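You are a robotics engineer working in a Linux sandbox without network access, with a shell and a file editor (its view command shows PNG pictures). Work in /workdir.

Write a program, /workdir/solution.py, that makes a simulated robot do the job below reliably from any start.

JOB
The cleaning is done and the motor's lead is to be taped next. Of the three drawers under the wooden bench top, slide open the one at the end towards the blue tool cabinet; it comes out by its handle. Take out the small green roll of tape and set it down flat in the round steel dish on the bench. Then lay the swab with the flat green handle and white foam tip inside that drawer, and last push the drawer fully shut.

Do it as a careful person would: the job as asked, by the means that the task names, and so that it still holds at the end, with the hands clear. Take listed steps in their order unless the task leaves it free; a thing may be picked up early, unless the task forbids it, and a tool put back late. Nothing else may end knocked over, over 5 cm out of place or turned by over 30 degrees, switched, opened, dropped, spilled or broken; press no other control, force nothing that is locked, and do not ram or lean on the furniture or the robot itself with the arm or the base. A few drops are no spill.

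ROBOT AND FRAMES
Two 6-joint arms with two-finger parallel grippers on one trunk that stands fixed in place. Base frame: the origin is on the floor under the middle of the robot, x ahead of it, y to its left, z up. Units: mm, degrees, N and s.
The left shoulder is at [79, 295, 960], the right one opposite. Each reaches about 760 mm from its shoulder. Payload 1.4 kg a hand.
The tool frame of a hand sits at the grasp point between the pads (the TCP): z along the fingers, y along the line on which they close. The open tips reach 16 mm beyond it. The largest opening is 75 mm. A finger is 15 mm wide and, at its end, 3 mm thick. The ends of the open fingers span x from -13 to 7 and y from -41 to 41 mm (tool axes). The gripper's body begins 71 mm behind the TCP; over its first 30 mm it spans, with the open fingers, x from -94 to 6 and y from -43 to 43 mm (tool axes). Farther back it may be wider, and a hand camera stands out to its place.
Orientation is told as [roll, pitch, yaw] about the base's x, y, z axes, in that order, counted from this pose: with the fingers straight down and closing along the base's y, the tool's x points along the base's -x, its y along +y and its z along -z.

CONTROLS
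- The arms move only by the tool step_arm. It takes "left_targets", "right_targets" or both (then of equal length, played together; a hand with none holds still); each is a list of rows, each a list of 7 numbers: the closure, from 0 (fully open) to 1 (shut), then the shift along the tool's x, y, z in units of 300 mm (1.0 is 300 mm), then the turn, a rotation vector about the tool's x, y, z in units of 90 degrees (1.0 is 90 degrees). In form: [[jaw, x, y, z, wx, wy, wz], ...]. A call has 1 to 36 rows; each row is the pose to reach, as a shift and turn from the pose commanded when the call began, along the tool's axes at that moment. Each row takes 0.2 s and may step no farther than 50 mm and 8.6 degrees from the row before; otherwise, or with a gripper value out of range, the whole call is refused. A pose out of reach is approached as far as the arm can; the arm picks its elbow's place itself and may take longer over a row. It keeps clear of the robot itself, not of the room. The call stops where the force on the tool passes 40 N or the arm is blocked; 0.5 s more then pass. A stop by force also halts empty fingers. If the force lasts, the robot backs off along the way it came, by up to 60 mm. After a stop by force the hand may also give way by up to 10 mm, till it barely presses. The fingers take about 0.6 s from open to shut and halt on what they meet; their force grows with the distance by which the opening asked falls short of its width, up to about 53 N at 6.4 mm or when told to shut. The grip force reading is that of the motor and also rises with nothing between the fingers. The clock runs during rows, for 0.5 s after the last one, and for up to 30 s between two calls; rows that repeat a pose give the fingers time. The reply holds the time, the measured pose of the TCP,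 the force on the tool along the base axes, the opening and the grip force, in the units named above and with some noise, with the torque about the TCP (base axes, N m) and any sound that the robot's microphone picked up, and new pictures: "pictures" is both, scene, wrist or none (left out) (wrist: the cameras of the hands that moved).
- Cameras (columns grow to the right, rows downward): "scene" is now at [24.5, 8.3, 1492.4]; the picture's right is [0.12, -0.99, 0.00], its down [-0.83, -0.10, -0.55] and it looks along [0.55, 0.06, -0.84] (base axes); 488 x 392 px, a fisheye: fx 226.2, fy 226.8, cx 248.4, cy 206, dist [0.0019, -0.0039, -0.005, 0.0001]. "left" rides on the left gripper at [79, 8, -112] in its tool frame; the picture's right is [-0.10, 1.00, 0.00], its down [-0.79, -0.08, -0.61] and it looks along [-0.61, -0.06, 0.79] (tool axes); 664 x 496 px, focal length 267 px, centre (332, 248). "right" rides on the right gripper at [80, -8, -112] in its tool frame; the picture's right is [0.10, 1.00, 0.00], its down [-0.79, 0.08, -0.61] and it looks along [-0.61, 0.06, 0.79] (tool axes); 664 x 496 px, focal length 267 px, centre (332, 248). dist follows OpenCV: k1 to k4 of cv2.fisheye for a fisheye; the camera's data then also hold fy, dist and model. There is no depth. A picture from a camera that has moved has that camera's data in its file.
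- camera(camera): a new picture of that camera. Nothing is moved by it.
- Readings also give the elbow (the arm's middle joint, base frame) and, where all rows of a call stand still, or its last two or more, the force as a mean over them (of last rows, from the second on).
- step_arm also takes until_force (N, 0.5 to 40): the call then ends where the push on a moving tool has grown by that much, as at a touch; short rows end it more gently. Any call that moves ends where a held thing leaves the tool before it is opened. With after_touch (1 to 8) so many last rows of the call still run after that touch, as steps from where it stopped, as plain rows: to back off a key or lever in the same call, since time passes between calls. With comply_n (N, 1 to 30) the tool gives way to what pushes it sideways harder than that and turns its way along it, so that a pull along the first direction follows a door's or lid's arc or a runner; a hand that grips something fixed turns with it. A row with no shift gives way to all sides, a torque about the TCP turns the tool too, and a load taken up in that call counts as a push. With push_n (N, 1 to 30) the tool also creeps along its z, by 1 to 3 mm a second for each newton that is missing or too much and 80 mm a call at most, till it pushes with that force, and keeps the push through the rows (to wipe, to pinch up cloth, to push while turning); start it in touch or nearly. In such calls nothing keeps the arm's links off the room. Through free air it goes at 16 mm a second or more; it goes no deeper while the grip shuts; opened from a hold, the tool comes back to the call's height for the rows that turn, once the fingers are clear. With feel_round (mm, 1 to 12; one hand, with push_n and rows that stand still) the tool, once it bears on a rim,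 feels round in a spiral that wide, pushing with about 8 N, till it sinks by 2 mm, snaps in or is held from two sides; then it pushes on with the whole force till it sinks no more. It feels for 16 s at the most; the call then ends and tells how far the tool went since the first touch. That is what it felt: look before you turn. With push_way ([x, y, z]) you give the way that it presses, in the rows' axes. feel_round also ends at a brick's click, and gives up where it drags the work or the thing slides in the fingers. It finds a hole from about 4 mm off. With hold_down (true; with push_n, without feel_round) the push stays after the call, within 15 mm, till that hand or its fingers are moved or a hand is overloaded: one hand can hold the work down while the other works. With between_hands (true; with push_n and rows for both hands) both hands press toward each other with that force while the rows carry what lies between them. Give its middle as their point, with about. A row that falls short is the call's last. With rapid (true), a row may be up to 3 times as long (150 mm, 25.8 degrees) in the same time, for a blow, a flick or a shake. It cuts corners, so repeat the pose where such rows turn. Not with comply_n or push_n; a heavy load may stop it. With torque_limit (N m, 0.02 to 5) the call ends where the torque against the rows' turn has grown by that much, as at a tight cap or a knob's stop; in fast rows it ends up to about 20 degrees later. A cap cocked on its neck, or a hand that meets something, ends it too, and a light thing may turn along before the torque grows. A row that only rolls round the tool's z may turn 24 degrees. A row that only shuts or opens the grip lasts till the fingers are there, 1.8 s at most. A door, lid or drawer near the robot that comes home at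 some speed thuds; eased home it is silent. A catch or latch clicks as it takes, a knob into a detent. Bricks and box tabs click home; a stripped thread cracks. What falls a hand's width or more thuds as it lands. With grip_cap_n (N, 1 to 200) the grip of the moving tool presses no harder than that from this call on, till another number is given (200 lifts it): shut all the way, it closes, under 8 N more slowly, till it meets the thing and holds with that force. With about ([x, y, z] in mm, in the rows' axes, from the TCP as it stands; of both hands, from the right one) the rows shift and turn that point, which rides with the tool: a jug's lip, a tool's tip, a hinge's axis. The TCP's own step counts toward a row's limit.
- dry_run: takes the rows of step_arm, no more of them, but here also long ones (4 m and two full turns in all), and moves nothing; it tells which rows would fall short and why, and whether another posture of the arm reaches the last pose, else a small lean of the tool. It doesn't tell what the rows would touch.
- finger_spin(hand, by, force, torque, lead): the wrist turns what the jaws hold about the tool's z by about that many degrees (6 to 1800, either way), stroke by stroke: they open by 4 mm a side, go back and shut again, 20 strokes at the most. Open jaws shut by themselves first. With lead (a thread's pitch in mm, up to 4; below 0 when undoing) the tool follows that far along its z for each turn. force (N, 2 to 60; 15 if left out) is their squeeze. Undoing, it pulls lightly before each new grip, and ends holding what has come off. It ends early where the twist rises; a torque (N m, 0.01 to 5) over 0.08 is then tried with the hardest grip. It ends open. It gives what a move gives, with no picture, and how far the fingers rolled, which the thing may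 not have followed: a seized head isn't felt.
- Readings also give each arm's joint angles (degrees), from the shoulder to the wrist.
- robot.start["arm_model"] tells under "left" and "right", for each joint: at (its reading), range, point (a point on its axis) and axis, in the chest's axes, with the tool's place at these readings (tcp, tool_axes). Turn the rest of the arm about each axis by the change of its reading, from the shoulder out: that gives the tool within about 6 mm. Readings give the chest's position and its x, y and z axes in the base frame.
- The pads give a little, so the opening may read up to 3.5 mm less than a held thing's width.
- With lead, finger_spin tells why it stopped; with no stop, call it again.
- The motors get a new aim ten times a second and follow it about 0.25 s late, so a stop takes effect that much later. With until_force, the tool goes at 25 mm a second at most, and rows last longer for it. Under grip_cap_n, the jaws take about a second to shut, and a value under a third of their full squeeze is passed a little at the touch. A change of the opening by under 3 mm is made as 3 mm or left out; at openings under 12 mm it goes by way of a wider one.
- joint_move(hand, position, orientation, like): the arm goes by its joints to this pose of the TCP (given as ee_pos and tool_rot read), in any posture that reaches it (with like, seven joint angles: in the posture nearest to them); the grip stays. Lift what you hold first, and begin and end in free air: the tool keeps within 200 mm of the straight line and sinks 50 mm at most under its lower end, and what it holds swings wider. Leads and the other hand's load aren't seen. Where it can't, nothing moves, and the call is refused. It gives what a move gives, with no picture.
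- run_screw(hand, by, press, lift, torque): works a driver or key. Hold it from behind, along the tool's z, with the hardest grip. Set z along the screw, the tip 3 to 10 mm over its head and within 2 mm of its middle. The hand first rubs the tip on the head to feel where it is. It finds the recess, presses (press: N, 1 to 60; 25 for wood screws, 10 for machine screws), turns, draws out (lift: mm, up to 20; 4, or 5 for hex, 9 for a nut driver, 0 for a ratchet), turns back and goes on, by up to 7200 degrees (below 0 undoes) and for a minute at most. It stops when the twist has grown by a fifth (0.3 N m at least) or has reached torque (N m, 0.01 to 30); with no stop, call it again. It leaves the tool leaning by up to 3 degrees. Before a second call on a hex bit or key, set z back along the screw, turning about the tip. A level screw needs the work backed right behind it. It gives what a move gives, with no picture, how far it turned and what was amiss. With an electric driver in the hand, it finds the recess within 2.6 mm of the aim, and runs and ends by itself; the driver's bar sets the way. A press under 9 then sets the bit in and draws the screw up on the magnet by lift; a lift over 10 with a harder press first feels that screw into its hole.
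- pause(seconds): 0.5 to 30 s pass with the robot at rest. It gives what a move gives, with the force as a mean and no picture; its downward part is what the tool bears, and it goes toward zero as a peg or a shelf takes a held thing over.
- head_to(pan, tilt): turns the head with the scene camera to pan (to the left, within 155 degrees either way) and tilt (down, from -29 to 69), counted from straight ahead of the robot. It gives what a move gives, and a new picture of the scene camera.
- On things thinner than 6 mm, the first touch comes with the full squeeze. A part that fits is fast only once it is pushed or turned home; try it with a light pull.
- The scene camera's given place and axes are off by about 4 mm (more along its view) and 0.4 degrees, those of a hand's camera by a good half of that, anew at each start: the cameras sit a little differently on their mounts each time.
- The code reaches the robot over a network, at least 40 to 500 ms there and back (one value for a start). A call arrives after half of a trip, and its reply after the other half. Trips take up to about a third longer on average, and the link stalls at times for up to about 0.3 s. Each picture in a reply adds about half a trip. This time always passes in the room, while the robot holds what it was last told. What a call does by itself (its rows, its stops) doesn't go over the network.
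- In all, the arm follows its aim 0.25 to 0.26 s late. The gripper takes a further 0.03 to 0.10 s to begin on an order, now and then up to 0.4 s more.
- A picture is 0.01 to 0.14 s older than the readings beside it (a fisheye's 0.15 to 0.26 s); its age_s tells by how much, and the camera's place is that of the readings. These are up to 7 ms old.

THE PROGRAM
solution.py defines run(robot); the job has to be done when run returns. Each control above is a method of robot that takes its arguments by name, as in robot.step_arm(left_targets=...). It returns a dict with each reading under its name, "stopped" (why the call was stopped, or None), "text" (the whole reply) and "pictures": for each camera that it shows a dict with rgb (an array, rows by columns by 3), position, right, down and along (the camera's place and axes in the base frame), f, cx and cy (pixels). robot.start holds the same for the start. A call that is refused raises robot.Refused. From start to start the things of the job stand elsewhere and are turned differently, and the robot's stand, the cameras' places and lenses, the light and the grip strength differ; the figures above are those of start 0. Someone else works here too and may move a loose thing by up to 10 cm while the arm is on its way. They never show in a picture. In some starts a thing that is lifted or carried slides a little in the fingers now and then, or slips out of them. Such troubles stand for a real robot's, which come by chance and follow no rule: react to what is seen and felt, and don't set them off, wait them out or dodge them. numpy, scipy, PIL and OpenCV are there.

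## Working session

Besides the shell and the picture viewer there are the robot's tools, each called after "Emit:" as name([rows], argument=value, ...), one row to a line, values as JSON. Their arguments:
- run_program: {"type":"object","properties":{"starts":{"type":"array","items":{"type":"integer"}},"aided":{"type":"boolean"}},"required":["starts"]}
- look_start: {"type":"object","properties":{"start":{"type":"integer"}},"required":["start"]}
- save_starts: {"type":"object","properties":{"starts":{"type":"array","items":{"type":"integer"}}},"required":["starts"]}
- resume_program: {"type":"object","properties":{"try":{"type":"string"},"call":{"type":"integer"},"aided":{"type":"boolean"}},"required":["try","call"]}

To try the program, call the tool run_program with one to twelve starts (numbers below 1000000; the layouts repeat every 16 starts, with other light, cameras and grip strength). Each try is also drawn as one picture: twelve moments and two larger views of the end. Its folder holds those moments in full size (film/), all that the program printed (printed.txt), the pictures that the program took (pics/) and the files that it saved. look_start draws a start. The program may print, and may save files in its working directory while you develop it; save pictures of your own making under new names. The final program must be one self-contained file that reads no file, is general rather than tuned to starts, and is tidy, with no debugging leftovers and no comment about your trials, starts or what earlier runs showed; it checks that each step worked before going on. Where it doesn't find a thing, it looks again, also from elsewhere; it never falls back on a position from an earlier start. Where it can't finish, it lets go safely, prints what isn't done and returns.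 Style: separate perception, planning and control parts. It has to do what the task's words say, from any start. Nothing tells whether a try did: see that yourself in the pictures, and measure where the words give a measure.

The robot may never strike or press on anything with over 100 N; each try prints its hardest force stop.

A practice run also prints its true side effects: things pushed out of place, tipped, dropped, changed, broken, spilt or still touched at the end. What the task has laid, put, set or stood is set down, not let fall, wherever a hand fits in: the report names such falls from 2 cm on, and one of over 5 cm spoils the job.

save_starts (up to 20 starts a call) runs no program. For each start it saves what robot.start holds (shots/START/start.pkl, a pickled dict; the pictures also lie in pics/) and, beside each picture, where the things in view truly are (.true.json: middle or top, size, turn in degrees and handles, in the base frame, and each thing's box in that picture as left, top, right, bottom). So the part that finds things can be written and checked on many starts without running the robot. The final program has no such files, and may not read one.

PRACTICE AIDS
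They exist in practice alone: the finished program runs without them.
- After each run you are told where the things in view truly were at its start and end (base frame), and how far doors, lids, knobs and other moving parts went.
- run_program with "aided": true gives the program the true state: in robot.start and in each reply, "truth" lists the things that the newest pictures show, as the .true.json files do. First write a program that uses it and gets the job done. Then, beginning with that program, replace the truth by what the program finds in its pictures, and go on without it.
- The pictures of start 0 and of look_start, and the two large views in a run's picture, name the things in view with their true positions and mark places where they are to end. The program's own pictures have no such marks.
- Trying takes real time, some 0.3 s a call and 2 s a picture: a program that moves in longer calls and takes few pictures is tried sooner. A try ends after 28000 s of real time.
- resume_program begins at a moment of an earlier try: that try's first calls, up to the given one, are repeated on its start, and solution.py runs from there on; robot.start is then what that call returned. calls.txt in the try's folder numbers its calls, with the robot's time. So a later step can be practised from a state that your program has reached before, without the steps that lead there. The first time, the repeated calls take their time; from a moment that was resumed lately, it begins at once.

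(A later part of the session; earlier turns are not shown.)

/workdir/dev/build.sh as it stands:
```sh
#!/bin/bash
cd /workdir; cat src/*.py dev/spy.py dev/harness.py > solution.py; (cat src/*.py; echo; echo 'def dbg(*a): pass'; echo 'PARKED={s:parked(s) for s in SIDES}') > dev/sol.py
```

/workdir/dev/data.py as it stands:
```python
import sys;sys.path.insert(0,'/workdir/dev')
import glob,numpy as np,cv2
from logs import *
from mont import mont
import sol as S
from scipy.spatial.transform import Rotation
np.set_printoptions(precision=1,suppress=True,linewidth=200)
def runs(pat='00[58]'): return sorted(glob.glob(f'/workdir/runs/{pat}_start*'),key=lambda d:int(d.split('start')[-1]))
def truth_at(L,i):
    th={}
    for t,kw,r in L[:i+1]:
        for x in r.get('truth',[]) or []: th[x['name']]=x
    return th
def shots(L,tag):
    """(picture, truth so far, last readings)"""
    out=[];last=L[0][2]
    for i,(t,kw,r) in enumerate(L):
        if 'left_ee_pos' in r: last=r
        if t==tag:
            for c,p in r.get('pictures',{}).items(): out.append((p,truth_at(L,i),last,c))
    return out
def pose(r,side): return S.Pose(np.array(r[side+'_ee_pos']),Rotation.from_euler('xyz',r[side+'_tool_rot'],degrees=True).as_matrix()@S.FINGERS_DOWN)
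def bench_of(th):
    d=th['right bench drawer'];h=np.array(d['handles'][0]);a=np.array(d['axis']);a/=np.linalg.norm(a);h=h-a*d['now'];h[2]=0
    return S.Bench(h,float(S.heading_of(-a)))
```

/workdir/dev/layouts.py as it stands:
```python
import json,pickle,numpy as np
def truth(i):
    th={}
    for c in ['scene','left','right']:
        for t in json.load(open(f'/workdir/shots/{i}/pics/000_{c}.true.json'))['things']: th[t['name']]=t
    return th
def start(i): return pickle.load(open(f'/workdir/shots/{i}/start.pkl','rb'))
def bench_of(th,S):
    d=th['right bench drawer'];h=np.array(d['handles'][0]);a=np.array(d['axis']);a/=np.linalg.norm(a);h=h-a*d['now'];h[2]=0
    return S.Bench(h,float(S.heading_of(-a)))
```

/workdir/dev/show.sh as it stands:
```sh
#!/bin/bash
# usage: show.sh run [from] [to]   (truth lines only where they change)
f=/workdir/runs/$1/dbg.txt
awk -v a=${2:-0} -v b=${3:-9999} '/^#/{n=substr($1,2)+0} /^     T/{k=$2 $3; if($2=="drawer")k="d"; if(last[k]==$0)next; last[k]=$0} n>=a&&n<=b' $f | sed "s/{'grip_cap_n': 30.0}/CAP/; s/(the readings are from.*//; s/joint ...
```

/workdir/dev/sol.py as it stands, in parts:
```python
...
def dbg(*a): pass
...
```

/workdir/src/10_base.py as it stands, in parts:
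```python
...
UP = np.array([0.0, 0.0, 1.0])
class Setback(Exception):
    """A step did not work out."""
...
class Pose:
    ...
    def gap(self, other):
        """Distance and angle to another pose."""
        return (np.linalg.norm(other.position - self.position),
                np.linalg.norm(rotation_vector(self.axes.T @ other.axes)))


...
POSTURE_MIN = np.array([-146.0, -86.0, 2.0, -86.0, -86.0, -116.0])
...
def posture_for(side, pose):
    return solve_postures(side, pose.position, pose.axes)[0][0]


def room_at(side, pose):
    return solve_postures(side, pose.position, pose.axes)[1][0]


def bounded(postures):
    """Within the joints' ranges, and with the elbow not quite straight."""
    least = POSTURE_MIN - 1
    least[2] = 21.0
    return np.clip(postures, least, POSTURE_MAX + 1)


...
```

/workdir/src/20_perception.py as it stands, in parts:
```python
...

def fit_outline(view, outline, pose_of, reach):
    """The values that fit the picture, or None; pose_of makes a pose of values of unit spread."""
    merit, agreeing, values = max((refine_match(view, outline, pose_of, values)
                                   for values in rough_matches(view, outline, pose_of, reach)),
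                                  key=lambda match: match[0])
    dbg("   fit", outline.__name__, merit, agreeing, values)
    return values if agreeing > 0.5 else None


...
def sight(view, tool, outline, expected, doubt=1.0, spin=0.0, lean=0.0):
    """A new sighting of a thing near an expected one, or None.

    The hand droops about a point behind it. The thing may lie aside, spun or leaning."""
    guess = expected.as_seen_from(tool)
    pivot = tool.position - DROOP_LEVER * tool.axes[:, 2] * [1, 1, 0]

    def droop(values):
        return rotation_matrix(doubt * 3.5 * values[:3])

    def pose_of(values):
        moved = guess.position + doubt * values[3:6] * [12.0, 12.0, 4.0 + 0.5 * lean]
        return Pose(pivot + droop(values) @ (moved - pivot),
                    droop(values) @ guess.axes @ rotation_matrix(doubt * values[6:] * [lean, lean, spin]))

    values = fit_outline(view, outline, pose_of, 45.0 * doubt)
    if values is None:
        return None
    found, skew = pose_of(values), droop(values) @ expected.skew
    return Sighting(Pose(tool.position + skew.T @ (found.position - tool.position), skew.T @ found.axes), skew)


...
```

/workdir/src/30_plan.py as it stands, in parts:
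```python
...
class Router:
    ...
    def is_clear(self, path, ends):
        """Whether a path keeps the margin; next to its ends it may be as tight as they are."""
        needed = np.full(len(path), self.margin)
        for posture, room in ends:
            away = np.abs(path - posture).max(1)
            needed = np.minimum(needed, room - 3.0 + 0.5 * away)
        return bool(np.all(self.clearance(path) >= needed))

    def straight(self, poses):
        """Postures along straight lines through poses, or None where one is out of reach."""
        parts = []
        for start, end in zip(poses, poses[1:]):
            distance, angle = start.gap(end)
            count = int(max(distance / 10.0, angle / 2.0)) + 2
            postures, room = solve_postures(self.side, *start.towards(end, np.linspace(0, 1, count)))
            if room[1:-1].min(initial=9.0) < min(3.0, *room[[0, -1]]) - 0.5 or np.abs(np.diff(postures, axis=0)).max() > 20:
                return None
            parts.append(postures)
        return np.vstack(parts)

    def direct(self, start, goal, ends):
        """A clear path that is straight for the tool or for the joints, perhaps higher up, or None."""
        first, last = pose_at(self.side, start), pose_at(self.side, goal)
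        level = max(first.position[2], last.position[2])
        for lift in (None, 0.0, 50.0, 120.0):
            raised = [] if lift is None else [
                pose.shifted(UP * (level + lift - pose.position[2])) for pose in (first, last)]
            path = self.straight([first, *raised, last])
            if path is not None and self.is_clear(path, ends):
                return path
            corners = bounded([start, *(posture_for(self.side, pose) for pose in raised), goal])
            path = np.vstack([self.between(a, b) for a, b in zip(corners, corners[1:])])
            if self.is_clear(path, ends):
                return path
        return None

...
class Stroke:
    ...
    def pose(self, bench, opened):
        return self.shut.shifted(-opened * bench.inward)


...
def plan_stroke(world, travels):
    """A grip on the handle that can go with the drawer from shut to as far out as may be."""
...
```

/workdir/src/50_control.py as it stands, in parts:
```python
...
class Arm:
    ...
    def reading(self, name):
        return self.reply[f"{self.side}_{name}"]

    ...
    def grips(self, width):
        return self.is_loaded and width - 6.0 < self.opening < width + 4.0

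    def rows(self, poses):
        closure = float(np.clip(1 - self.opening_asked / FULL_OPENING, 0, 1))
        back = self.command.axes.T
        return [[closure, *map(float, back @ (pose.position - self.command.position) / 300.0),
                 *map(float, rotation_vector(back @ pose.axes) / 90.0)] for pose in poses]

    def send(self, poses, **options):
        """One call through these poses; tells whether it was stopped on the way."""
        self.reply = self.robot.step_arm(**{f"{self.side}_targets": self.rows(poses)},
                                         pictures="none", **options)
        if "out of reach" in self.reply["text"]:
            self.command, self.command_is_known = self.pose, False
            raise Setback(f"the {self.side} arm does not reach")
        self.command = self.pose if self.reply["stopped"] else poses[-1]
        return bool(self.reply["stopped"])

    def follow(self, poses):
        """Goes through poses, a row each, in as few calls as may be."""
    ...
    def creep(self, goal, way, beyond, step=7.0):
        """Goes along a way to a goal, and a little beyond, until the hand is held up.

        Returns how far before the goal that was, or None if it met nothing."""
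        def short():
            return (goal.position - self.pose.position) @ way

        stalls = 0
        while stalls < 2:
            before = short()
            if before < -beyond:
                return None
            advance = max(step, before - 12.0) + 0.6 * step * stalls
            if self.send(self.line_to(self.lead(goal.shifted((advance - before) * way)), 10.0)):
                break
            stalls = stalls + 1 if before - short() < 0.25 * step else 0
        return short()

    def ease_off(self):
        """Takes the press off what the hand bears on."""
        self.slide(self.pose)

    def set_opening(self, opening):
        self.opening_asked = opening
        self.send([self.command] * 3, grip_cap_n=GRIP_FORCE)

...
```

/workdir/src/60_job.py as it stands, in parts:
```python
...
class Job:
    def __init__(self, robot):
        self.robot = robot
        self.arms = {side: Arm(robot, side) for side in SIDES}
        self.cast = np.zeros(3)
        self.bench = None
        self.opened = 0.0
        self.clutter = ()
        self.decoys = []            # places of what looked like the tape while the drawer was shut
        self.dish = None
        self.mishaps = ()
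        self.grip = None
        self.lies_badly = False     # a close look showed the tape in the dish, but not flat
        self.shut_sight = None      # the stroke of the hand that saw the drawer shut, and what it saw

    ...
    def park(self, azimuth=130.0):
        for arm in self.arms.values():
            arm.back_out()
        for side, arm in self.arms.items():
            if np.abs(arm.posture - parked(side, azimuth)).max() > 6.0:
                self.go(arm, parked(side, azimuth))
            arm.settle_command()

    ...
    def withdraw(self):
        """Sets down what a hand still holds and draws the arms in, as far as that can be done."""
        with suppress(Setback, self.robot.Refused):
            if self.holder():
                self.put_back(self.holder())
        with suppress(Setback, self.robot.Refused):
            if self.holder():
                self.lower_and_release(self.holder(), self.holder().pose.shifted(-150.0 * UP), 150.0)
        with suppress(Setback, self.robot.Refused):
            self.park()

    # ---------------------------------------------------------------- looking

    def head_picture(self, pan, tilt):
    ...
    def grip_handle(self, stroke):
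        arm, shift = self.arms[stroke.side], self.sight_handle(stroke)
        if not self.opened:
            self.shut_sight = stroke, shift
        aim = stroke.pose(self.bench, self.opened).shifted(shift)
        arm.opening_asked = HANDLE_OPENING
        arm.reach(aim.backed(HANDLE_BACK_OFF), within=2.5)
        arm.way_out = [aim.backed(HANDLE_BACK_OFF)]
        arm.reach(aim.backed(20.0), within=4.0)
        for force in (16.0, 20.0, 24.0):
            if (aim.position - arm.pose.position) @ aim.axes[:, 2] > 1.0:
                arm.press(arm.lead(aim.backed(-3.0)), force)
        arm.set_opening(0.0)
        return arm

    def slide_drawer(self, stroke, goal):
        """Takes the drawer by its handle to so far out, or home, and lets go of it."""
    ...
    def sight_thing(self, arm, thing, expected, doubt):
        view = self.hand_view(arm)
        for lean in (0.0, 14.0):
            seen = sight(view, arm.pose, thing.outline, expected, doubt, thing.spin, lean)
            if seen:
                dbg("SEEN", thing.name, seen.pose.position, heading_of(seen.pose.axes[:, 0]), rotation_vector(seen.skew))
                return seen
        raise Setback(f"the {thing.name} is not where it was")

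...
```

```bash
cd /workdir && cp -r src /tmp/src_v13 && python - <<'EOF'
import re
def sub(path, a, b):
    s=open(path).read(); assert s.count(a)==1,(path,a,s.count(a)); open(path,'w').write(s.replace(a,b))
B,P,N,C,J=['src/10_base.py','src/20_perception.py','src/30_plan.py','src/50_control.py','src/60_job.py']
# 1 shut planning
sub(J,'''        self.park()
        self.slide_drawer(plan_stroke(self.world, [self.opened]), 0.0)
''','''        self.park()
        self.clutter = self.clutter[:1]
        self.slide_drawer(plan_stroke(self.world, [self.opened]), 0.0)
''')
sub(J,'''        self.clutter = ()
        self.decoys''','''        self.clutter = ()           # that of the bench top comes first, then that of the drawer
        self.decoys''')
# 2 lean fallback
sub(P,'''def fit_outline(view, outline, pose_of, reach):''','''def fit_outline(view, outline, pose_of, reach, least_share=0.5):''')
sub(P,'''values if agreeing > 0.5 else None''','''values if agreeing > least_share else None''')
sub(P,'''    values = fit_outline(view, outline, pose_of, 45.0 * doubt)
''','''    values = fit_outline(view, outline, pose_of, 45.0 * doubt, 0.5 + 0.01 * lean)
''')
sub(J,'''            if seen:
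                dbg("SEEN"''','''            if seen and seen.pose.position[2] > expected.pose.position[2] - 22.0:
                dbg("SEEN"''')
# 3 creep
sub(C,'''            stalls = stalls + 1 if before - short() < 0.25 * step else 0
''','''            stalls = stalls + 1 + self.is_pressing(way) if before - short() < 0.25 * step else 0
''')
sub(C,'''    def rows(self, poses):''','''    def is_pressing(self, way):
        return bool(np.dot(self.reading("wrist_force"), way) < -9.0)

    def rows(self, poses):''')
sub(J,'''        arm.set_opening(0.0)
        if not arm.grips(thing.width):''','''        if arm.is_pressing(-UP):
            arm.ease_off()
        arm.set_opening(0.0)
        if not arm.grips(thing.width):''')
# 4 router
sub(B,'''def bounded(postures):
    """Within the joints' ranges, and with the elbow not quite straight."""
    least = POSTURE_MIN - 1
    least[2] = 21.0
''','''def bounded(postures, least_elbow=21.0):
    """Within the joints' ranges, and with the elbow not quite straight."""
    least = POSTURE_MIN - 1
    least[2] = least_elbow
''')
sub(N,'''            if room[1:-1].min(initial=9.0) < min(3.0, *room[[0, -1]]) - 0.5 or np.abs(np.diff(postures, axis=0)).max() > 20:
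                return None
''','''            tightest = room[1:-1].min(initial=np.inf)
            if tightest < min(6.0, *room[[0, -1]]) - 0.5 or np.abs(np.diff(postures, axis=0)).max() > 20:
                return None
''')
sub(N,'''            path = self.straight([first, *raised, last])
            if path is not None and self.is_clear(path, ends):
                return path
            corners = bounded([start, *(posture_for(self.side, pose) for pose in raised), goal])
''','''            if all(room_at(self.side, pose) > 6.0 for pose in raised):
                path = self.straight([first, *raised, last])
                if path is not None and self.is_clear(path, ends):
                    return path
            corners = bounded([start, *(bounded(posture_for(self.side, pose), 32.0) for pose in raised), goal])
''')
sub(C,'''        if "out of reach" in self.reply["text"]:
            self.command, self.command_is_known = self.pose, False
            raise Setback(f"the {self.side} arm does not reach")
        self.command = self.pose if self.reply["stopped"] else poses[-1]
''','''        if "out of reach" in self.reply["text"]:
            self.command_is_known = False
            if self.pose.gap(poses[-1])[0] > 25.0:
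                self.command = self.pose
                raise Setback(f"the {self.side} arm does not reach")
        self.command = self.pose if self.reply["stopped"] else poses[-1]
''')
EOF
grep -n "out of reach" runs/013_start43/dbg.txt | cut -c1-600; grep -h "out of reach" runs/01[0-3]_*/dbg.txt | cut -c1-420 | head -12
```

```text
437:#86 t=207.9 r n=15 p=[575.8, -56.7, 1002.3] F=[-2.0, -0.4, -0.5] o=35.4 g=0.2   ["right hand out of reach, approached as far as the arm can: row 9 (row 9: the arm can't take that pose from this posture; short by 24.0 mm and 0.0 degrees)"]
#86 t=207.9 r n=15 p=[575.8, -56.7, 1002.3] F=[-2.0, -0.4, -0.5] o=35.4 g=0.2   ["right hand out of reach, approached as far as the arm can: row 9 (row 9: the arm can't take that pose from this posture; short by 24.0 mm and 0.0 degrees)"]
```

```bash
cd /workdir && dev/build.sh && python -c "import ast;ast.parse(open('solution.py').read())" && OMP_NUM_THREADS=1 timeout 500 python dev/sim.py 7 9 2>&1 | tail -20
```

```text
7 r310.0
    tape: [r t-25 r588 z686 roll-112 room4 hov90 > r t-15 r537 z686 roll-102 room25 hov110] c88 [l t35 r622 z684 roll21 room12 hov110 > l t40 r635 z818 roll-9 room22 hov70] c22 (g11) 6s
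    swab: [l t20 r527 z817 roll-44 room31 hov70 > l t20 r525 z685 roll35 room47 hov110] c42 (g9) 6s
9 r310.0
    tape: [r t30 r540 z684 roll37 room63 hov70 > r t50 r670 z815 roll-4 room28 hov70] c53 [l t45 r542 z816 roll-3 room136 hov70 > l t50 r678 z817 roll15 room11 hov70] c26 (g21) 6s
    swab: [l t5 r469 z817 roll18 room36 hov70 > l t5 r463 z817 roll-55 room50 hov70] c41 [r t45 r668 z816 roll2 room12 hov70 > r t40 r563 z684 roll45 room56 hov70] c24 (g3) 9s
```

Emit:
run_program(starts=[50,51,52,53,54,55,56,57], aided=true)

```text
start 50: the program ran to its end; ended at 285 s after 105 calls; force stops 0; side effects: none; picture: runs/014_start50/film.png
truly, at the start (base frame, mm): right bench drawer middle [678.0, -113.0, 691.0], slid to 0.0 (shut 0.0, open 330.0); steel parts dish middle [660.0, -36.0, 813.0], turned -147.0 degrees; foam swab middle [565.0, -174.0, 806.0], turned 41.0 degrees
truly, at the end (base frame, mm): right bench drawer middle [678.0, -113.0, 691.0], slid to 0.2 (shut 0.0, open 330.0); insulating tape middle [666.0, -40.0, 813.0], turned -64.0 degrees; steel parts dish middle [660.0, -36.0, 813.0], turned -147.0 degrees
truly, parts that move: right bench drawer slides from 0 (shut) to 330 (open) mm: 0 at the start, 0 to 284.9 on the way, 0.2 at the end; middle bench drawer slides from 0 (shut) to 330 (open) mm: 0 at the start, 0 to 0 on the way, 0 at the end
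Done: the tape is in the dish, and the swab is in the shut drawer.

start 51: the program ran to its end; ended at 281 s after 109 calls; force stops 0; side effects: none; picture: runs/014_start51/film.png
truly, at the start (base frame, mm): right bench drawer middle [715.0, 147.0, 691.0], slid to 0.0 (shut 0.0, open 330.0); steel parts dish middle [651.0, 396.0, 813.0], turned -54.0 degrees; foam swab middle [430.0, 235.0, 806.0], turned 114.0 degrees; middle bench drawer middle [417.0, 445.0, 691.0], slid to 0.0 (shut 0.0, open 330.0)
truly, at the end (base frame, mm): right bench drawer middle [714.0, 147.0, 691.0], slid to 0.5 (shut 0.0, open 330.0); insulating tape middle [666.0, 399.0, 813.0], turned -125.0 degrees; steel parts dish middle [657.0, 397.0, 813.0], turned -57.0 degrees; foam swab middle [726.0, 72.0, 674.0], turned 146.0 degrees; left bench drawer middle [119.0, 743.0, 691.0], slid to 0.0 (shut 0.0, open 330.0)
truly, parts that move: right bench drawer slides from 0 (shut) to 330 (open) mm: 0 at the start, 0 to 307.8 on the way, 0.5 at the end; middle bench drawer slides from 0 (shut) to 330 (open) mm: 0 at the start, 0 to 0 on the way, 0 at the end; left bench drawer slides from 0 (shut) to 330 (open) mm: 0 at the start, 0 to 0 on the way, 0 at the end; motor pulley turns from 0 (shut) to 360 (open) degrees: -0 at the start, -0 to -0 on the way, -0 at the end; volts dial turns from 0 (shut) to 240 (open) degrees: 0 at the start, 0 to 0 on the way, 0 at the end
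Done: the tape is in the dish, and the swab is in the shut drawer.

start 52: the program ran to its end; ended at 340 s after 116 calls; force stops 0; side effects: none; picture: runs/014_start52/film.png
truly, at the start (base frame, mm): right bench drawer middle [750.0, 254.0, 691.0], slid to 0.0 (shut 0.0, open 330.0); steel parts dish middle [744.0, 482.0, 813.0], turned -162.0 degrees; foam swab middle [708.0, 209.0, 806.0], turned 34.0 degrees; middle bench drawer middle [452.0, 551.0, 691.0], slid to 0.0 (shut 0.0, open 330.0)
truly, at the end (base frame, mm): right bench drawer middle [750.0, 254.0, 691.0], slid to -0.0 (shut 0.0, open 330.0); insulating tape middle [747.0, 481.0, 813.0], turned -26.0 degrees; steel parts dish middle [744.0, 482.0, 813.0], turned -162.0 degrees
truly, parts that move: right bench drawer slides from 0 (shut) to 330 (open) mm: 0 at the start, 0 to 293.3 on the way, -0 at the end; middle bench drawer slides from 0 (shut) to 330 (open) mm: 0 at the start, 0 to 0 on the way, 0 at the end; left bench drawer slides from 0 (shut) to 330 (open) mm: 0 at the start, 0 to 0 on the way, 0 at the end
Done: the tape is in the dish, and the swab is in the shut drawer.

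start 53: the program ran to its end; ended at 291 s after 102 calls; force stops 0; side effects: none; picture: runs/014_start53/film.png
truly, at the start (base frame, mm): right bench drawer middle [607.0, -43.0, 691.0], slid to 0.0 (shut 0.0, open 330.0); steel parts dish middle [668.0, -144.0, 813.0], turned 52.0 degrees; foam swab middle [466.0, -181.0, 806.0], turned -129.0 degrees; felt oiler middle [533.0, -284.0, 807.0], turned -132.0 degrees; new belt clip middle [675.0, -414.0, 810.0], turned -135.0 degrees
truly, at the end (base frame, mm): right bench drawer middle [607.0, -43.0, 691.0], slid to -0.0 (shut 0.0, open 330.0); insulating tape middle [667.0, -145.0, 813.0], turned 36.0 degrees; steel parts dish middle [668.0, -144.0, 813.0], turned 52.0 degrees
truly, parts that move: right bench drawer slides from 0 (shut) to 330 (open) mm: 0 at the start, 0 to 303.6 on the way, -0 at the end; middle bench drawer slides from 0 (shut) to 330 (open) mm: 0 at the start, 0 to 0 on the way, 0 at the end; spray bottle trigger turns from 0 (shut) to 20 (open) degrees: -0 at the start, -0 to -0 on the way, -0 at the end
Done: the tape is in the dish, and the swab is in the shut drawer.

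start 54: the program ran to its end; ended at 290 s after 108 calls; force stops 0; side effects: none; picture: runs/014_start54/film.png
truly, at the start (base frame, mm): right bench drawer middle [501.0, 610.0, 691.0], slid to 0.0 (shut 0.0, open 330.0); steel parts dish middle [206.0, 627.0, 813.0], turned -12.0 degrees; foam swab middle [307.0, 497.0, 806.0], turned 11.0 degrees; star screwdriver middle [116.0, 735.0, 813.0], turned 90.0 degrees; middle bench drawer middle [80.0, 610.0, 691.0], slid to 0.0 (shut 0.0, open 330.0); felt oiler middle [426.0, 728.0, 807.0], turned 3.0 degrees; carriage motor middle [110.0, 955.0, 859.0], turned 0.0 degrees
truly, at the end (base frame, mm): right bench drawer middle [501.0, 610.0, 691.0], slid to -0.0 (shut 0.0, open 330.0); insulating tape middle [201.0, 628.0, 813.0], turned -102.0 degrees; steel parts dish middle [201.0, 630.0, 813.0], turned -12.0 degrees; middle bench drawer middle [80.0, 610.0, 691.0], slid to 0.0 (shut 0.0, open 330.0); left bench drawer middle [-341.0, 610.0, 691.0], slid to 0.0 (shut 0.0, open 330.0)
truly, parts that move: right bench drawer slides from 0 (shut) to 330 (open) mm: 0 at the start, 0 to 292.4 on the way, -0 at the end; middle bench drawer slides from 0 (shut) to 330 (open) mm: 0 at the start, 0 to 0 on the way, 0 at the end; left bench drawer slides from 0 (shut) to 330 (open) mm: 0 at the start, 0 to 0 on the way, 0 at the end; motor pulley turns from 0 (shut) to 360 (open) degrees: -0 at the start, -0 to -0 on the way, -0 at the end
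Done: the tape is in the dish, and the swab is in the shut drawer.

start 55: the program ran to its end; ended at 585 s after 212 calls; force stops 0; side effects: none; picture: runs/014_start55/film.png
truly, at the start (base frame, mm): right bench drawer middle [821.0, 183.0, 691.0], slid to 0.0 (shut 0.0, open 330.0); steel parts dish middle [693.0, 356.0, 813.0], turned 142.0 degrees; foam swab middle [574.0, 417.0, 806.0], turned -123.0 degrees
truly, at the end (base frame, mm): right bench drawer middle [811.0, 173.0, 691.0], slid to 13.4 (shut 0.0, open 330.0); insulating tape middle [697.0, 357.0, 813.0], turned 21.0 degrees; steel parts dish middle [694.0, 357.0, 813.0], turned 143.0 degrees
truly, parts that move: right bench drawer slides from 0 (shut) to 330 (open) mm: 0 at the start, 0 to 312.9 on the way, 13.4 at the end; middle bench drawer slides from 0 (shut) to 330 (open) mm: 0 at the start, 0 to 0 on the way, 0 at the end; motor pulley turns from 0 (shut) to 360 (open) degrees: -0 at the start, -0 to -0 on the way, -0 at the end; left bench drawer slides from 0 (shut) to 330 (open) mm: 0 at the start, 0 to 0 on the way, 0 at the end; volts dial turns from 0 (shut) to 240 (open) degrees: 0 at the start, 0 to 0 on the way, 0 at the end
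setback #210: the step does not come to an end
Gave up because the step does not come to an end. Not done: shut the drawer.

start 56: the program ran to its end; ended at 378 s after 153 calls; force stops 0; side effects: none; picture: runs/014_start56/film.png
truly, at the start (base frame, mm): right bench drawer middle [678.0, -184.0, 691.0], slid to 0.0 (shut 0.0, open 330.0); steel parts dish middle [775.0, -199.0, 813.0], turned 61.0 degrees; foam swab middle [515.0, -187.0, 806.0], turned -83.0 degrees
truly, at the end (base frame, mm): right bench drawer middle [678.0, -184.0, 691.0], slid to 0.0 (shut 0.0, open 330.0); insulating tape middle [756.0, -208.0, 813.0], turned 122.0 degrees; steel parts dish middle [765.0, -204.0, 813.0], turned 61.0 degrees
truly, parts that move: right bench drawer slides from 0 (shut) to 330 (open) mm: 0 at the start, 0 to 301.6 on the way, 0 at the end; middle bench drawer slides from 0 (shut) to 330 (open) mm: 0 at the start, 0 to 0 on the way, 0 at the end
setback #61: the tape is not where it was
Done: the tape is in the dish, and the swab is in the shut drawer.

start 57: the program ran to its end; ended at 1071 s after 263 calls; force stops 0; side effects: none; picture: runs/014_start57/film.png
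truly, at the start (base frame, mm): right bench drawer middle [821.0, 42.0, 691.0], slid to 0.0 (shut 0.0, open 330.0); steel parts dish middle [725.0, 167.0, 813.0], turned 41.0 degrees; foam swab middle [525.0, 237.0, 806.0], turned 153.0 degrees; sponge middle [449.0, 661.0, 816.0]; left bench drawer middle [225.0, 637.0, 691.0], slid to 0.0 (shut 0.0, open 330.0); motor lead plug middle [582.0, 548.0, 806.0], turned 135.0 degrees; star screwdriver middle [637.0, 403.0, 813.0], turned 45.0 degrees; middle bench drawer middle [523.0, 339.0, 691.0], slid to 0.0 (shut 0.0, open 330.0)
truly, at the end (base frame, mm): right bench drawer middle [605.0, -175.0, 691.0], slid to 305.7 (shut 0.0, open 330.0); insulating tape middle [725.0, 163.0, 813.0], turned -58.0 degrees; steel parts dish middle [727.0, 166.0, 813.0], turned 40.0 degrees; right bench drawer inside top [626.0, -153.0, 667.0], turned -45.0 degrees
truly, parts that move: right bench drawer slides from 0 (shut) to 330 (open) mm: 0 at the start, 0 to 306 on the way, 305.7 at the end; left bench drawer slides from 0 (shut) to 330 (open) mm: 0 at the start, 0 to 0 on the way, 0 at the end; middle bench drawer slides from 0 (shut) to 330 (open) mm: 0 at the start, 0 to 0 on the way, 0 at the end; motor pulley turns from 0 (shut) to 360 (open) degrees: -0 at the start, -0 to -0 on the way, -0 at the end
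setback #88: the swab is not where it was
setback #137: no arm can bring the swab to its place
setback #151: no arm can bring the swab to its place
setback #165: no arm can bring the swab to its place
setback #179: no arm can bring the swab to its place
setback #193: no arm can bring the swab to its place
setback #207: no arm can bring the swab to its place
setback #221: no arm can bring the swab to its place
setback #235: no arm can bring the swab to its place
setback #249: no arm can bring the swab to its place
setback #263: no arm can bring the swab to its place
setback #263: no arm can bring the swab to its place
Gave up because no arm can bring the swab to its place. Not done: lay the swab in the drawer; shut the drawer.
```

```bash
cd /workdir && dev/show.sh 014_start55 128 212 | cut -c1-170
```

```text
#128 t=312.5 r n=2 p=[461.5 -173.9 700.7] F=[-1.5 0.0 -1.1] o=44.3 g=0.1   
#129 t=314.8 r n=8 p=[477.8 -160.7 696.0] F=[-0.8 -1.3 2.9] o=44.3 g=0.1 {'until_force': 16.0}  
     T drawer 312.5
#130 t=318.2 r n=3 p=[475.6 -161.8 688.4] F=[-0.8 -0.2 -0.4] o=8.9 g=30.1 CAP  
     T swab [552.0 82.0 674.0] 118.0 1
#131 t=320.4 r n=8 p=[552.8 -85.1 688.4] F=[-6.0 -3.5 6.2] o=8.9 g=30.0   
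     T drawer 204.2
     T swab [628.0 158.0 674.0] 118.0 1
#132 t=322.7 r n=8 p=[630.6 -8.7 689.9] F=[-5.7 -5.1 4.8] o=8.9 g=29.7   
     T drawer 95.7
     T swab [705.0 235.0 674.0] 118.0 1
#133 t=324.0 r n=3 p=[657.0 16.6 690.3] F=[-8.8 -6.0 5.6] o=8.9 g=30.2   
     T drawer 59.6
     T swab [731.0 260.0 674.0] 118.0 1
#134 t=328.5 r n=19 p=[680.1 46.3 659.5] F=[-2.5 -4.7 4.2] o=8.9 g=29.5 {'until_force': 14.0}  
     T drawer 7.0
     T swab [768.0 298.0 674.0] 118.0 1
#135 t=333.0 r n=17 p=[690.4 48.7 677.2] F=[7.1 4.5 -0.1] o=8.6 g=29.1 {'until_force': 18.0} stopped in row 17 (right hand): the arm was blocked (hand on something outsid
     T drawer 12.6
     T swab [764.0 294.0 674.0] 118.0 1
#136 t=337.3 r n=18 p=[692.8 49.8 688.6] F=[3.7 1.2 1.2] o=8.6 g=28.6 {'until_force': 22.0}  
     T drawer 16.3
     T swab [761.0 291.0 674.0] 118.0 1
#137 t=342.1 r n=17 p=[692.1 47.7 681.5] F=[5.9 4.2 -0.4] o=8.4 g=28.2 {'until_force': 22.0} stopped in row 17 (right hand): the arm was blocked (hand on something outsid
     T drawer 16.1
#138 t=343.5 r n=3 p=[693.2 48.1 684.3] F=[2.0 0.9 -2.4] o=44.6 g=0.0 CAP  
     T drawer 17.0
     T swab [761.0 290.0 674.0] 118.0 1
#139 t=345.0 r n=4 p=[669.0 30.4 722.2] F=[4.1 1.9 -3.6] o=44.6 g=0.1   
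     T drawer 18.0
     T swab [760.0 290.0 674.0] 118.0 1
#140 t=353.6 r n=29 p=[330.6 -553.1 1147.0] F=[-2.4 4.4 -5.0] o=44.6 g=0.1   
#141 t=357.4 r n=16 p=[-115.3 -521.7 1011.7] F=[3.2 3.7 -1.5] o=44.6 g=0.1   
#142 t=362.8 r n=22 p=[336.3 -211.9 1010.7] F=[3.1 0.5 2.6] o=74.5 g=0.3   
#143 t=367.1 r n=18 p=[654.4 10.7 761.8] F=[-8.4 -3.9 4.8] o=74.5 g=0.1   
#144 t=368.3 r n=3 p=[648.9 4.3 738.5] F=[-0.4 0.3 1.0] o=74.5 g=0.0   
#145 camera {'camera': 'right'} 
   fit front_outline 0.84 0.96 [-0.2  0.5  0.3 -0.2 -0.8 -1.3  0.   0.   0.3]
HANDLE [  1.7  -8.2 -12.4] [-0.9  1.8  1. ]
SHUT 16.72
#146 t=379.0 r n=28 p=[333.6 -548.6 1153.1] F=[-1.4 3.7 -3.8] o=74.5 g=0.1   
#147 t=382.9 r n=16 p=[-115.1 -521.3 1011.2] F=[2.3 2.7 -2.7] o=74.5 g=0.1   
#148 t=391.1 l n=36 p=[661.4 157.3 1012.4] F=[1.1 -0.1 1.9] o=74.8 g=0.1   
#149 t=394.4 l n=13 p=[627.8 7.6 742.6] F=[-6.4 3.4 7.2] o=74.8 g=0.1   
#150 t=395.5 l n=2 p=[619.9 16.9 722.4] F=[-0.7 -0.1 3.0] o=74.8 g=0.1   
#151 camera {'camera': 'left'} 
   fit front_outline 0.94 0.99 [-0.6 -0.   0.1 -0.1 -0.1  1.   0.   0.   0.1]
HANDLE [-2.3 -0.6  2.3] [-1.9 -0.1  0.5]
#152 t=398.8 l n=3 p=[647.8 21.1 723.8] F=[-7.6 4.1 5.2] o=44.8 g=0.1   
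#153 t=399.6 l n=1 p=[642.6 25.7 714.7] F=[1.7 -0.7 -1.9] o=44.8 g=0.1   
#154 t=400.7 l n=2 p=[665.7 25.5 722.8] F=[-5.9 3.2 4.6] o=44.8 g=0.0   
#155 t=401.8 l n=2 p=[661.8 30.2 708.5] F=[2.3 -1.7 0.2] o=44.8 g=0.1   
#156 t=404.6 l n=10 p=[687.8 32.4 714.9] F=[-9.3 5.0 8.5] o=44.8 g=0.1 {'until_force': 16.0}  
#157 t=407.8 l n=3 p=[685.8 33.4 706.0] F=[-1.4 0.7 0.6] o=10.0 g=30.2 CAP  
#158 t=409.2 l n=32 p=[686.3 33.1 705.9] F=[1.5 0.2 -0.6] o=10.0 g=29.5 {'until_force': 14.0} stopped in row 4 (left hand): the force on the tool changed by as much as wa
     T drawer 16.0
     T swab [762.0 291.0 674.0] 118.0 1
#159 t=410.9 l n=14 p=[687.5 34.0 706.0] F=[-2.3 1.7 3.0] o=10.0 g=29.8 {'until_force': 18.0} stopped in row 5 (left hand): the force on the tool changed by as much as wa
     T drawer 14.2
     T swab [763.0 292.0 674.0] 118.0 1
#160 t=412.4 l n=3 p=[686.5 35.2 704.0] F=[3.6 -1.7 -2.6] o=44.0 g=0.1 CAP  
#161 t=413.7 l n=3 p=[647.0 25.5 715.0] F=[1.1 0.3 -0.1] o=44.0 g=0.1   
#162 t=421.7 l n=36 p=[251.4 732.8 963.9] F=[3.2 5.0 -0.8] o=44.0 g=0.0   
#163 t=425.1 l n=14 p=[-127.3 514.6 1003.4] F=[-0.8 1.3 -0.2] o=44.0 g=0.0   
#164 t=430.5 r n=22 p=[332.4 -207.8 1009.8] F=[0.5 -0.6 2.0] o=74.5 g=0.1   
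#165 t=434.8 r n=18 p=[655.2 9.6 758.2] F=[-6.2 -2.2 4.4] o=74.5 g=0.1   
#166 t=435.9 r n=2 p=[648.8 4.5 739.3] F=[1.4 1.1 1.9] o=74.5 g=0.1   
#167 camera {'camera': 'right'} 
   fit front_outline 0.84 0.96 [-0.2  0.6  0.3  0.1 -0.6 -1.1  0.   0.   0.3]
HANDLE [  1.8  -4.3 -12.3] [-0.7  2.1  1. ]
SHUT 12.75
#168 t=447.1 r n=28 p=[334.7 -547.3 1150.0] F=[0.8 1.9 -0.8] o=74.5 g=0.0   
#169 t=451.0 r n=16 p=[-113.9 -522.5 1011.4] F=[1.5 2.5 -1.6] o=74.5 g=0.0   
#170 t=456.4 r n=21 p=[340.5 -234.1 1008.4] F=[-4.8 -1.0 -2.8] o=74.5 g=0.1   
#171 t=460.9 r n=19 p=[646.5 2.1 752.5] F=[-5.9 -2.7 3.5] o=74.5 g=0.0   
#172 t=461.9 r n=2 p=[640.9 -3.6 732.8] F=[-2.8 -1.6 3.9] o=74.5 g=0.1   
#173 camera {'camera': 'right'} 
   fit front_outline 0.94 0.99 [-0.5  0.5 -0.   0.4  0.4 -0.2  0.   0.   0. ]
HANDLE [  0.3   7.1 -11. ] [-1.8  1.7 -0. ]
#174 t=465.2 r n=3 p=[664.2 24.8 714.9] F=[0.4 -0.3 0.6] o=44.6 g=0.0   
#175 t=466.1 r n=1 p=[663.3 20.2 709.7] F=[-1.5 -0.1 3.0] o=44.6 g=0.2   
#176 t=467.1 r n=2 p=[661.6 16.8 706.6] F=[2.1 0.4 -2.3] o=44.6 g=0.1   
#177 t=468.2 r n=2 p=[677.8 35.3 707.3] F=[-10.7 -6.2 6.3] o=44.6 g=0.0   
#178 t=469.1 r n=1 p=[675.1 30.8 700.6] F=[-7.1 -2.8 5.9] o=44.6 g=0.0   
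#179 t=471.8 r n=9 p=[689.6 47.0 692.5] F=[5.1 3.6 -2.8] o=44.6 g=0.2 {'until_force': 16.0} stopped in row 9 (right hand): the force on the tool changed by as much as was
#180 t=474.6 r n=3 p=[689.4 47.8 692.7] F=[1.9 1.2 0.0] o=9.2 g=39.0 CAP  
     T drawer 14.3
#181 t=475.9 r n=15 p=[689.2 48.4 692.7] F=[3.3 1.9 -0.2] o=9.2 g=39.8 {'until_force': 14.0} stopped in row 3 (right hand): the force on the tool changed by as much as wa
     T drawer 14.0
     T swab [763.0 293.0 674.0] 118.0 1
#182 t=477.6 r n=18 p=[690.5 49.3 692.7] F=[2.1 1.0 0.1] o=9.2 g=38.9 {'until_force': 18.0} stopped in row 5 (right hand): the force on the tool changed by as much as was
     T drawer 12.6
     T swab [764.0 294.0 674.0] 118.0 1
#183 t=479.1 r n=3 p=[690.4 48.9 692.5] F=[2.5 1.5 -1.4] o=44.0 g=0.0 CAP  
#184 t=480.6 r n=4 p=[662.6 20.0 707.2] F=[3.8 2.5 -4.3] o=44.0 g=0.1   
     T drawer 13.2
     T swab [764.0 293.0 674.0] 118.0 1
#185 t=489.5 r n=29 p=[328.8 -566.8 1144.1] F=[-2.6 2.3 -4.7] o=44.0 g=0.0   
#186 t=493.4 r n=16 p=[-120.1 -519.1 1003.6] F=[4.5 4.1 -3.4] o=44.0 g=0.1   
#187 t=498.8 r n=22 p=[327.6 -209.7 1003.4] F=[-4.3 -2.7 -3.6] o=75.1 g=0.0   
#188 t=503.1 r n=18 p=[653.7 10.7 758.9] F=[-5.6 -3.0 4.9] o=75.1 g=0.0   
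#189 t=504.1 r n=2 p=[652.1 3.8 741.0] F=[-6.5 -2.3 3.3] o=75.1 g=0.1   
#190 camera {'camera': 'right'} 
   fit front_outline 0.85 0.96 [-0.3  0.5  0.2  0.1 -0.5 -0.9  0.   0.   0.2]
HANDLE [  1.7  -3.6 -11.8] [-1.1  1.7  0.8]
SHUT 12.1
#191 t=515.3 r n=28 p=[327.1 -551.8 1144.9] F=[-0.8 2.7 0.3] o=75.1 g=0.1   
#192 t=519.2 r n=16 p=[-120.3 -518.0 1004.5] F=[4.3 4.8 -3.4] o=75.1 g=0.0   
#193 t=524.9 r n=22 p=[332.1 -214.8 1003.3] F=[2.8 0.2 2.4] o=75.1 g=0.0   
#194 t=529.0 r n=17 p=[633.4 16.1 750.2] F=[-2.9 -1.7 3.0] o=75.1 g=0.1   
#195 t=530.3 r n=3 p=[626.0 12.3 728.6] F=[-0.5 0.2 1.9] o=75.1 g=0.0   
#196 camera {'camera': 'right'} 
   fit front_outline 0.93 0.99 [-0.4  0.9  0.5  0.8 -0.5  0.6  0.   0.   0.5]
HANDLE [  4.2   6.6 -12.1] [-1.4  3.2  1.9]
#197 t=533.9 r n=3 p=[659.6 24.6 710.4] F=[-5.9 -3.0 1.4] o=45.1 g=0.0   
#198 t=535.1 r n=2 p=[676.3 31.0 697.9] F=[-12.3 -4.2 8.5] o=45.1 g=0.1   
#199 t=537.4 r n=8 p=[695.7 40.4 693.5] F=[-11.4 -4.2 8.1] o=45.1 g=0.1 {'until_force': 16.0}  
#200 t=540.1 r n=3 p=[694.9 40.2 691.4] F=[-2.6 -1.5 1.9] o=9.7 g=33.6 CAP  
#201 t=541.3 r n=16 p=[694.0 42.0 691.8] F=[-0.4 0.6 -0.1] o=9.7 g=34.6 {'until_force': 14.0} stopped in row 3 (right hand): the force on the tool changed by as much as w
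     T drawer 13.0
#202 t=543.1 r n=18 p=[694.2 42.7 691.2] F=[-8.3 -5.4 4.2] o=9.7 g=33.8 {'until_force': 18.0} stopped in row 5 (right hand): the force on the tool changed by as much as w
     T drawer 12.7
     T swab [764.0 294.0 674.0] 118.0 1
#203 t=544.5 r n=3 p=[691.4 40.9 684.6] F=[-0.1 0.1 -1.3] o=43.7 g=0.1 CAP  
#204 t=545.8 r n=3 p=[654.8 26.6 703.1] F=[0.7 0.2 -1.9] o=43.7 g=0.0   
     T drawer 13.4
     T swab [764.0 293.0 674.0] 118.0 1
#205 t=556.1 r n=36 p=[164.3 -636.5 1087.9] F=[0.3 4.8 -5.2] o=43.7 g=0.0   
#206 t=558.8 r n=10 p=[-115.7 -514.9 1027.0] F=[1.6 0.2 0.4] o=43.7 g=0.0   
#207 t=564.2 r n=22 p=[335.5 -212.7 1016.4] F=[0.7 0.6 0.7] o=74.8 g=0.1   
#208 t=568.5 r n=18 p=[655.4 8.8 759.9] F=[-6.6 -2.5 3.5] o=74.8 g=0.1   
#209 t=569.7 r n=3 p=[647.3 1.8 733.3] F=[-1.7 -0.7 2.4] o=74.8 g=0.0   
#210 camera {'camera': 'right'} 
   fit front_outline 0.87 0.96 [-0.3  0.5  0.2 -0.1 -0.5 -0.9  0.   0.   0.2]
HANDLE [  0.7  -4.4 -11.8] [-1.1  1.9  0.6]
SHUT 12.93
SETBACK the step does not come to an end
#211 t=581.0 r n=28 p=[334.4 -542.9 1158.3] F=[0.8 -1.8 3.4] o=74.8 g=0.1   
#212 t=584.9 r n=16 p=[-116.7 -514.5 1026.6] F=[1.7 2.4 -2.4] o=74.8 g=0.0   
CPU 113.43
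```

```bash
cd /workdir && dev/show.sh 014_start57 76 152 | cut -c1-170 | grep -v "n=[12] p"
```

```text
#76 t=171.7 l n=4 p=[722.2 161.6 870.2] F=[-9.9 2.0 -2.8] o=73.3 g=0.1   
#77 t=173.0 l n=3 p=[697.7 158.9 897.3] F=[6.1 -1.3 0.6] o=73.3 g=0.1   
#78 camera {'camera': 'left'} 
   fit dish_outline 0.82 0.94 [-0.2 -0.1 -0.1  0.1 -0.1  0.1  0.   0.   0. ]
   fit tape_outline 0.53 0.66 [ 0.1 -0.1 -0.1 -0.3 -0.1  0.2  0.3  0.2  0. ]
   LYING [-2.6 -1.4 14.2] 2.26
#79 t=184.7 l n=36 p=[-104.2 564.1 997.6] F=[-0.3 1.6 -0.2] o=73.3 g=0.0   
#81 head_to {'pan': -1.1432186678331138 'tilt': 55.0} 
LOCATED swab [529.5 239.  806. ] 150.2 [731.5 165.2 800. ]
TAKE left t5.0 h-30 [528.7 239.4 817. ] hov[-1.9  1.1 70. ] goal=False q=[-8.6 58.3 54.3 62.8 -1.8 21.1]
#82 t=207.4 l n=26 p=[522.0 324.3 915.9] F=[-13.1 -0.2 -2.4] o=35.1 g=0.2   
#83 t=208.6 l n=3 p=[529.5 240.5 903.1] F=[-4.3 0.7 -1.0] o=35.1 g=0.0   
#84 camera {'camera': 'left'} 
   fit swab_outline 0.82 1.0 [-0.8 -0.5 -0.2 -0.1 -0.3  0.4  0.   0.  -0.2]
SEEN swab [527.6 234.9 809.2] 149.16 [-2.8 -1.8 -0.7]
#85 t=212.0 l n=4 p=[525.0 236.6 846.2] F=[7.3 -1.7 0.7] o=35.1 g=0.1   
     T swab [555.0 162.0 806.0] 157.0 1
     T swab [562.0 145.0 806.0] 157.0 1
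#88 camera {'camera': 'left'} 
   fit swab_outline -1.0 0.0 [-0.6 -0.2  0.3 -1.4  0.8  3.4  0.   0.   0.6]
   fit swab_outline -1.0 0.0 [ 0.5  0.7  0.4 -0.6  0.4 -1.3  0.  -1.6  0.6]
SETBACK the swab is not where it was
#89 t=217.3 l n=4 p=[526.0 236.0 896.0] F=[-4.1 -0.3 -3.5] o=35.1 g=0.0   
#90 t=223.3 l n=26 p=[-74.1 579.8 994.5] F=[-1.9 6.6 2.3] o=35.1 g=0.0   
#91 t=224.7 l n=3 p=[-125.4 521.3 1002.8] F=[-1.4 1.6 1.2] o=35.1 g=0.0   
#92 head_to {'pan': -1.1432186678331138 'tilt': 55.0} 
LOCATED swab [567.8 146.9 806. ] 155.2 [731.5 165.4 800. ]
TAKE left t15.0 h-25 [565.2 148.1 817.2] hov[-5.8  2.7 70. ] goal=False q=[-16.7  63.5  44.   57.6  -2.1   7.8]
#93 t=248.2 l n=31 p=[573.8 199.6 912.8] F=[-12.0 2.5 -2.4] o=35.1 g=0.1   
#95 camera {'camera': 'left'} 
   fit swab_outline 0.77 1.0 [ 0.3 -2.2 -0.4  0.6 -1.3  2.6  0.   0.  -0. ]
SEEN swab [574.8 129.2 825.8] 155.04 [ 0.9 -7.6 -1.4]
#97 t=254.2 l n=5 p=[574.2 129.6 864.7] F=[-5.8 1.5 0.2] o=35.1 g=0.1   
#100 camera {'camera': 'left'} 
   fit swab_outline 0.76 0.99 [ 1.1  1.6  0.1 -1.4  0.7 -2.7  0.   0.  -0. ]
SEEN swab [563.3 134.4 814.2] 155.0 [ 3.1 -4.2 -1.3]
#104 camera {'camera': 'left'} 
   fit swab_outline 0.81 1.0 [-0.9  0.3 -0.   0.1  0.2 -0.7  0.   0.  -0. ]
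SEEN swab [564.  135.8 812.1] 154.99 [ 1.3 -3.7 -1.3]
#105 t=264.5 l n=4 p=[562.2 137.5 834.7] F=[3.6 -1.9 2.1] o=35.1 g=0.0   
OFFSET -1.94 [-2.7 -0.3 10.3]
#109 t=270.3 l n=3 p=[558.6 133.8 820.8] F=[6.6 -2.2 8.8] o=11.3 g=31.6 CAP  
     T swab [560.0 137.0 806.0] 157.0 1
#110 t=271.5 l n=3 p=[560.8 139.3 838.7] F=[-1.8 -0.2 -1.5] o=10.9 g=31.2   
     T swab [562.0 143.0 823.0] 158.0 3
#111 t=273.3 l n=5 p=[559.5 140.3 902.2] F=[12.2 -4.1 0.8] o=10.9 g=31.3   
     T swab [561.0 144.0 885.0] 158.0 2
PUT left t15.0 h90 [ 65.4 759.6 817.2] hov[-0.  -6.3 70. ] goal=False q=[89.3 44.1 80.2 40.6  0.2 -0.6]
#112 t=288.4 l n=26 p=[67.7 756.3 899.7] F=[0.3 0.3 0.5] o=10.9 g=31.6   
     T swab [84.0 747.0 880.0] -87.0 4
#113 t=289.8 l n=4 p=[65.1 757.0 851.9] F=[-0.6 -1.5 1.1] o=10.9 g=31.6   
     T swab [82.0 746.0 833.0] -86.0 6
#114 t=291.1 l n=3 p=[64.2 756.8 829.4] F=[0.6 3.1 2.9] o=10.9 g=31.5   
     T swab [82.0 746.0 810.0] -86.0 5
     T swab [82.0 750.0 806.0] -86.0 2
LOWERED 7.15
     T swab [82.0 750.0 807.0] -86.0 2
#120 t=297.3 l n=3 p=[65.9 761.5 826.1] F=[1.8 4.0 1.5] o=23.0 g=0.1 CAP  
     T swab [82.0 750.0 806.0] -86.0 1
#121 t=298.6 l n=3 p=[66.4 758.2 855.2] F=[-0.2 -5.8 -2.7] o=23.0 g=0.0   
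#122 t=300.1 l n=4 p=[68.6 756.9 902.7] F=[-0.1 8.3 -1.0] o=23.0 g=0.0   
#123 t=303.0 l n=11 p=[-119.4 518.2 997.9] F=[0.2 1.5 -1.4] o=23.0 g=0.2   
#124 head_to {'pan': -1.1432186678331138 'tilt': 55.0} 
#125 head_to {'pan': 33.85678133216689 'tilt': 55.0} 
#126 head_to {'pan': -36.14321866783311 'tilt': 55.0} 
#127 t=321.1 l n=8 p=[59.2 582.6 1004.2] F=[-0.5 1.5 1.1] o=23.0 g=0.1   
#128 t=323.3 r n=8 p=[56.8 -581.5 1003.4] F=[-1.5 2.3 -2.2] o=73.3 g=0.0   
#129 head_to {'pan': -1.1432186678331138 'tilt': 55.0} 
#130 t=331.1 l n=8 p=[-122.3 514.8 1004.5] F=[1.6 0.3 -0.3] o=23.0 g=0.1   
#131 t=333.4 r n=8 p=[-121.0 -519.0 1002.7] F=[3.3 2.3 -3.2] o=73.3 g=0.1   
#132 t=340.2 r n=27 p=[498.0 -238.8 914.2] F=[-6.9 -1.9 -1.1] o=73.3 g=0.2   
#133 camera {'camera': 'right'} 
#134 t=352.9 r n=26 p=[-122.4 -515.7 1004.8] F=[3.9 3.9 -3.5] o=73.3 g=0.1   
#135 t=360.9 l n=32 p=[589.7 227.6 921.5] F=[-4.4 0.4 0.1] o=23.0 g=0.0   
#136 camera {'camera': 'left'} 
LOCATED swab [926.7 179.2 806. ] -39.8 [731.5 165.3 800. ]
#137 t=371.3 l n=32 p=[-123.1 518.0 1001.0] F=[-1.6 3.5 0.8] o=23.0 g=0.0   
SETBACK no arm can bring the swab to its place
#138 head_to {'pan': -1.1432186678331138 'tilt': 55.0} 
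#139 head_to {'pan': 33.85678133216689 'tilt': 55.0} 
#140 head_to {'pan': -36.14321866783311 'tilt': 55.0} 
#141 t=397.9 l n=8 p=[59.8 582.0 1004.1] F=[-0.3 -3.1 -1.0] o=23.0 g=0.0   
#142 t=400.2 r n=8 p=[57.3 -581.6 1003.7] F=[-1.6 -0.3 -0.8] o=73.3 g=0.1   
#143 head_to {'pan': -1.1432186678331138 'tilt': 55.0} 
#144 t=408.2 l n=8 p=[-119.2 516.1 1005.1] F=[4.6 -3.6 -3.1] o=23.0 g=0.1   
#145 t=410.6 r n=8 p=[-120.7 -516.3 1002.6] F=[0.9 0.0 0.6] o=73.3 g=0.1   
#146 t=417.5 r n=27 p=[498.3 -237.4 914.2] F=[-6.9 -1.5 -0.8] o=73.3 g=0.0   
#147 camera {'camera': 'right'} 
#148 t=428.3 r n=26 p=[-121.1 -515.4 1002.1] F=[-0.1 0.1 -2.5] o=73.3 g=0.0   
#149 t=436.0 l n=32 p=[590.2 226.2 919.4] F=[-4.1 1.6 2.3] o=23.0 g=0.0   
#150 camera {'camera': 'left'} 
LOCATED swab [927.7 178.1 806. ] -39.8 [731.6 165.  800. ]
#151 t=446.8 l n=32 p=[-124.8 520.8 1002.3] F=[-3.2 4.2 1.7] o=23.0 g=0.0   
SETBACK no arm can bring the swab to its place
#152 head_to {'pan': -1.1432186678331138 'tilt': 55.0} 
```

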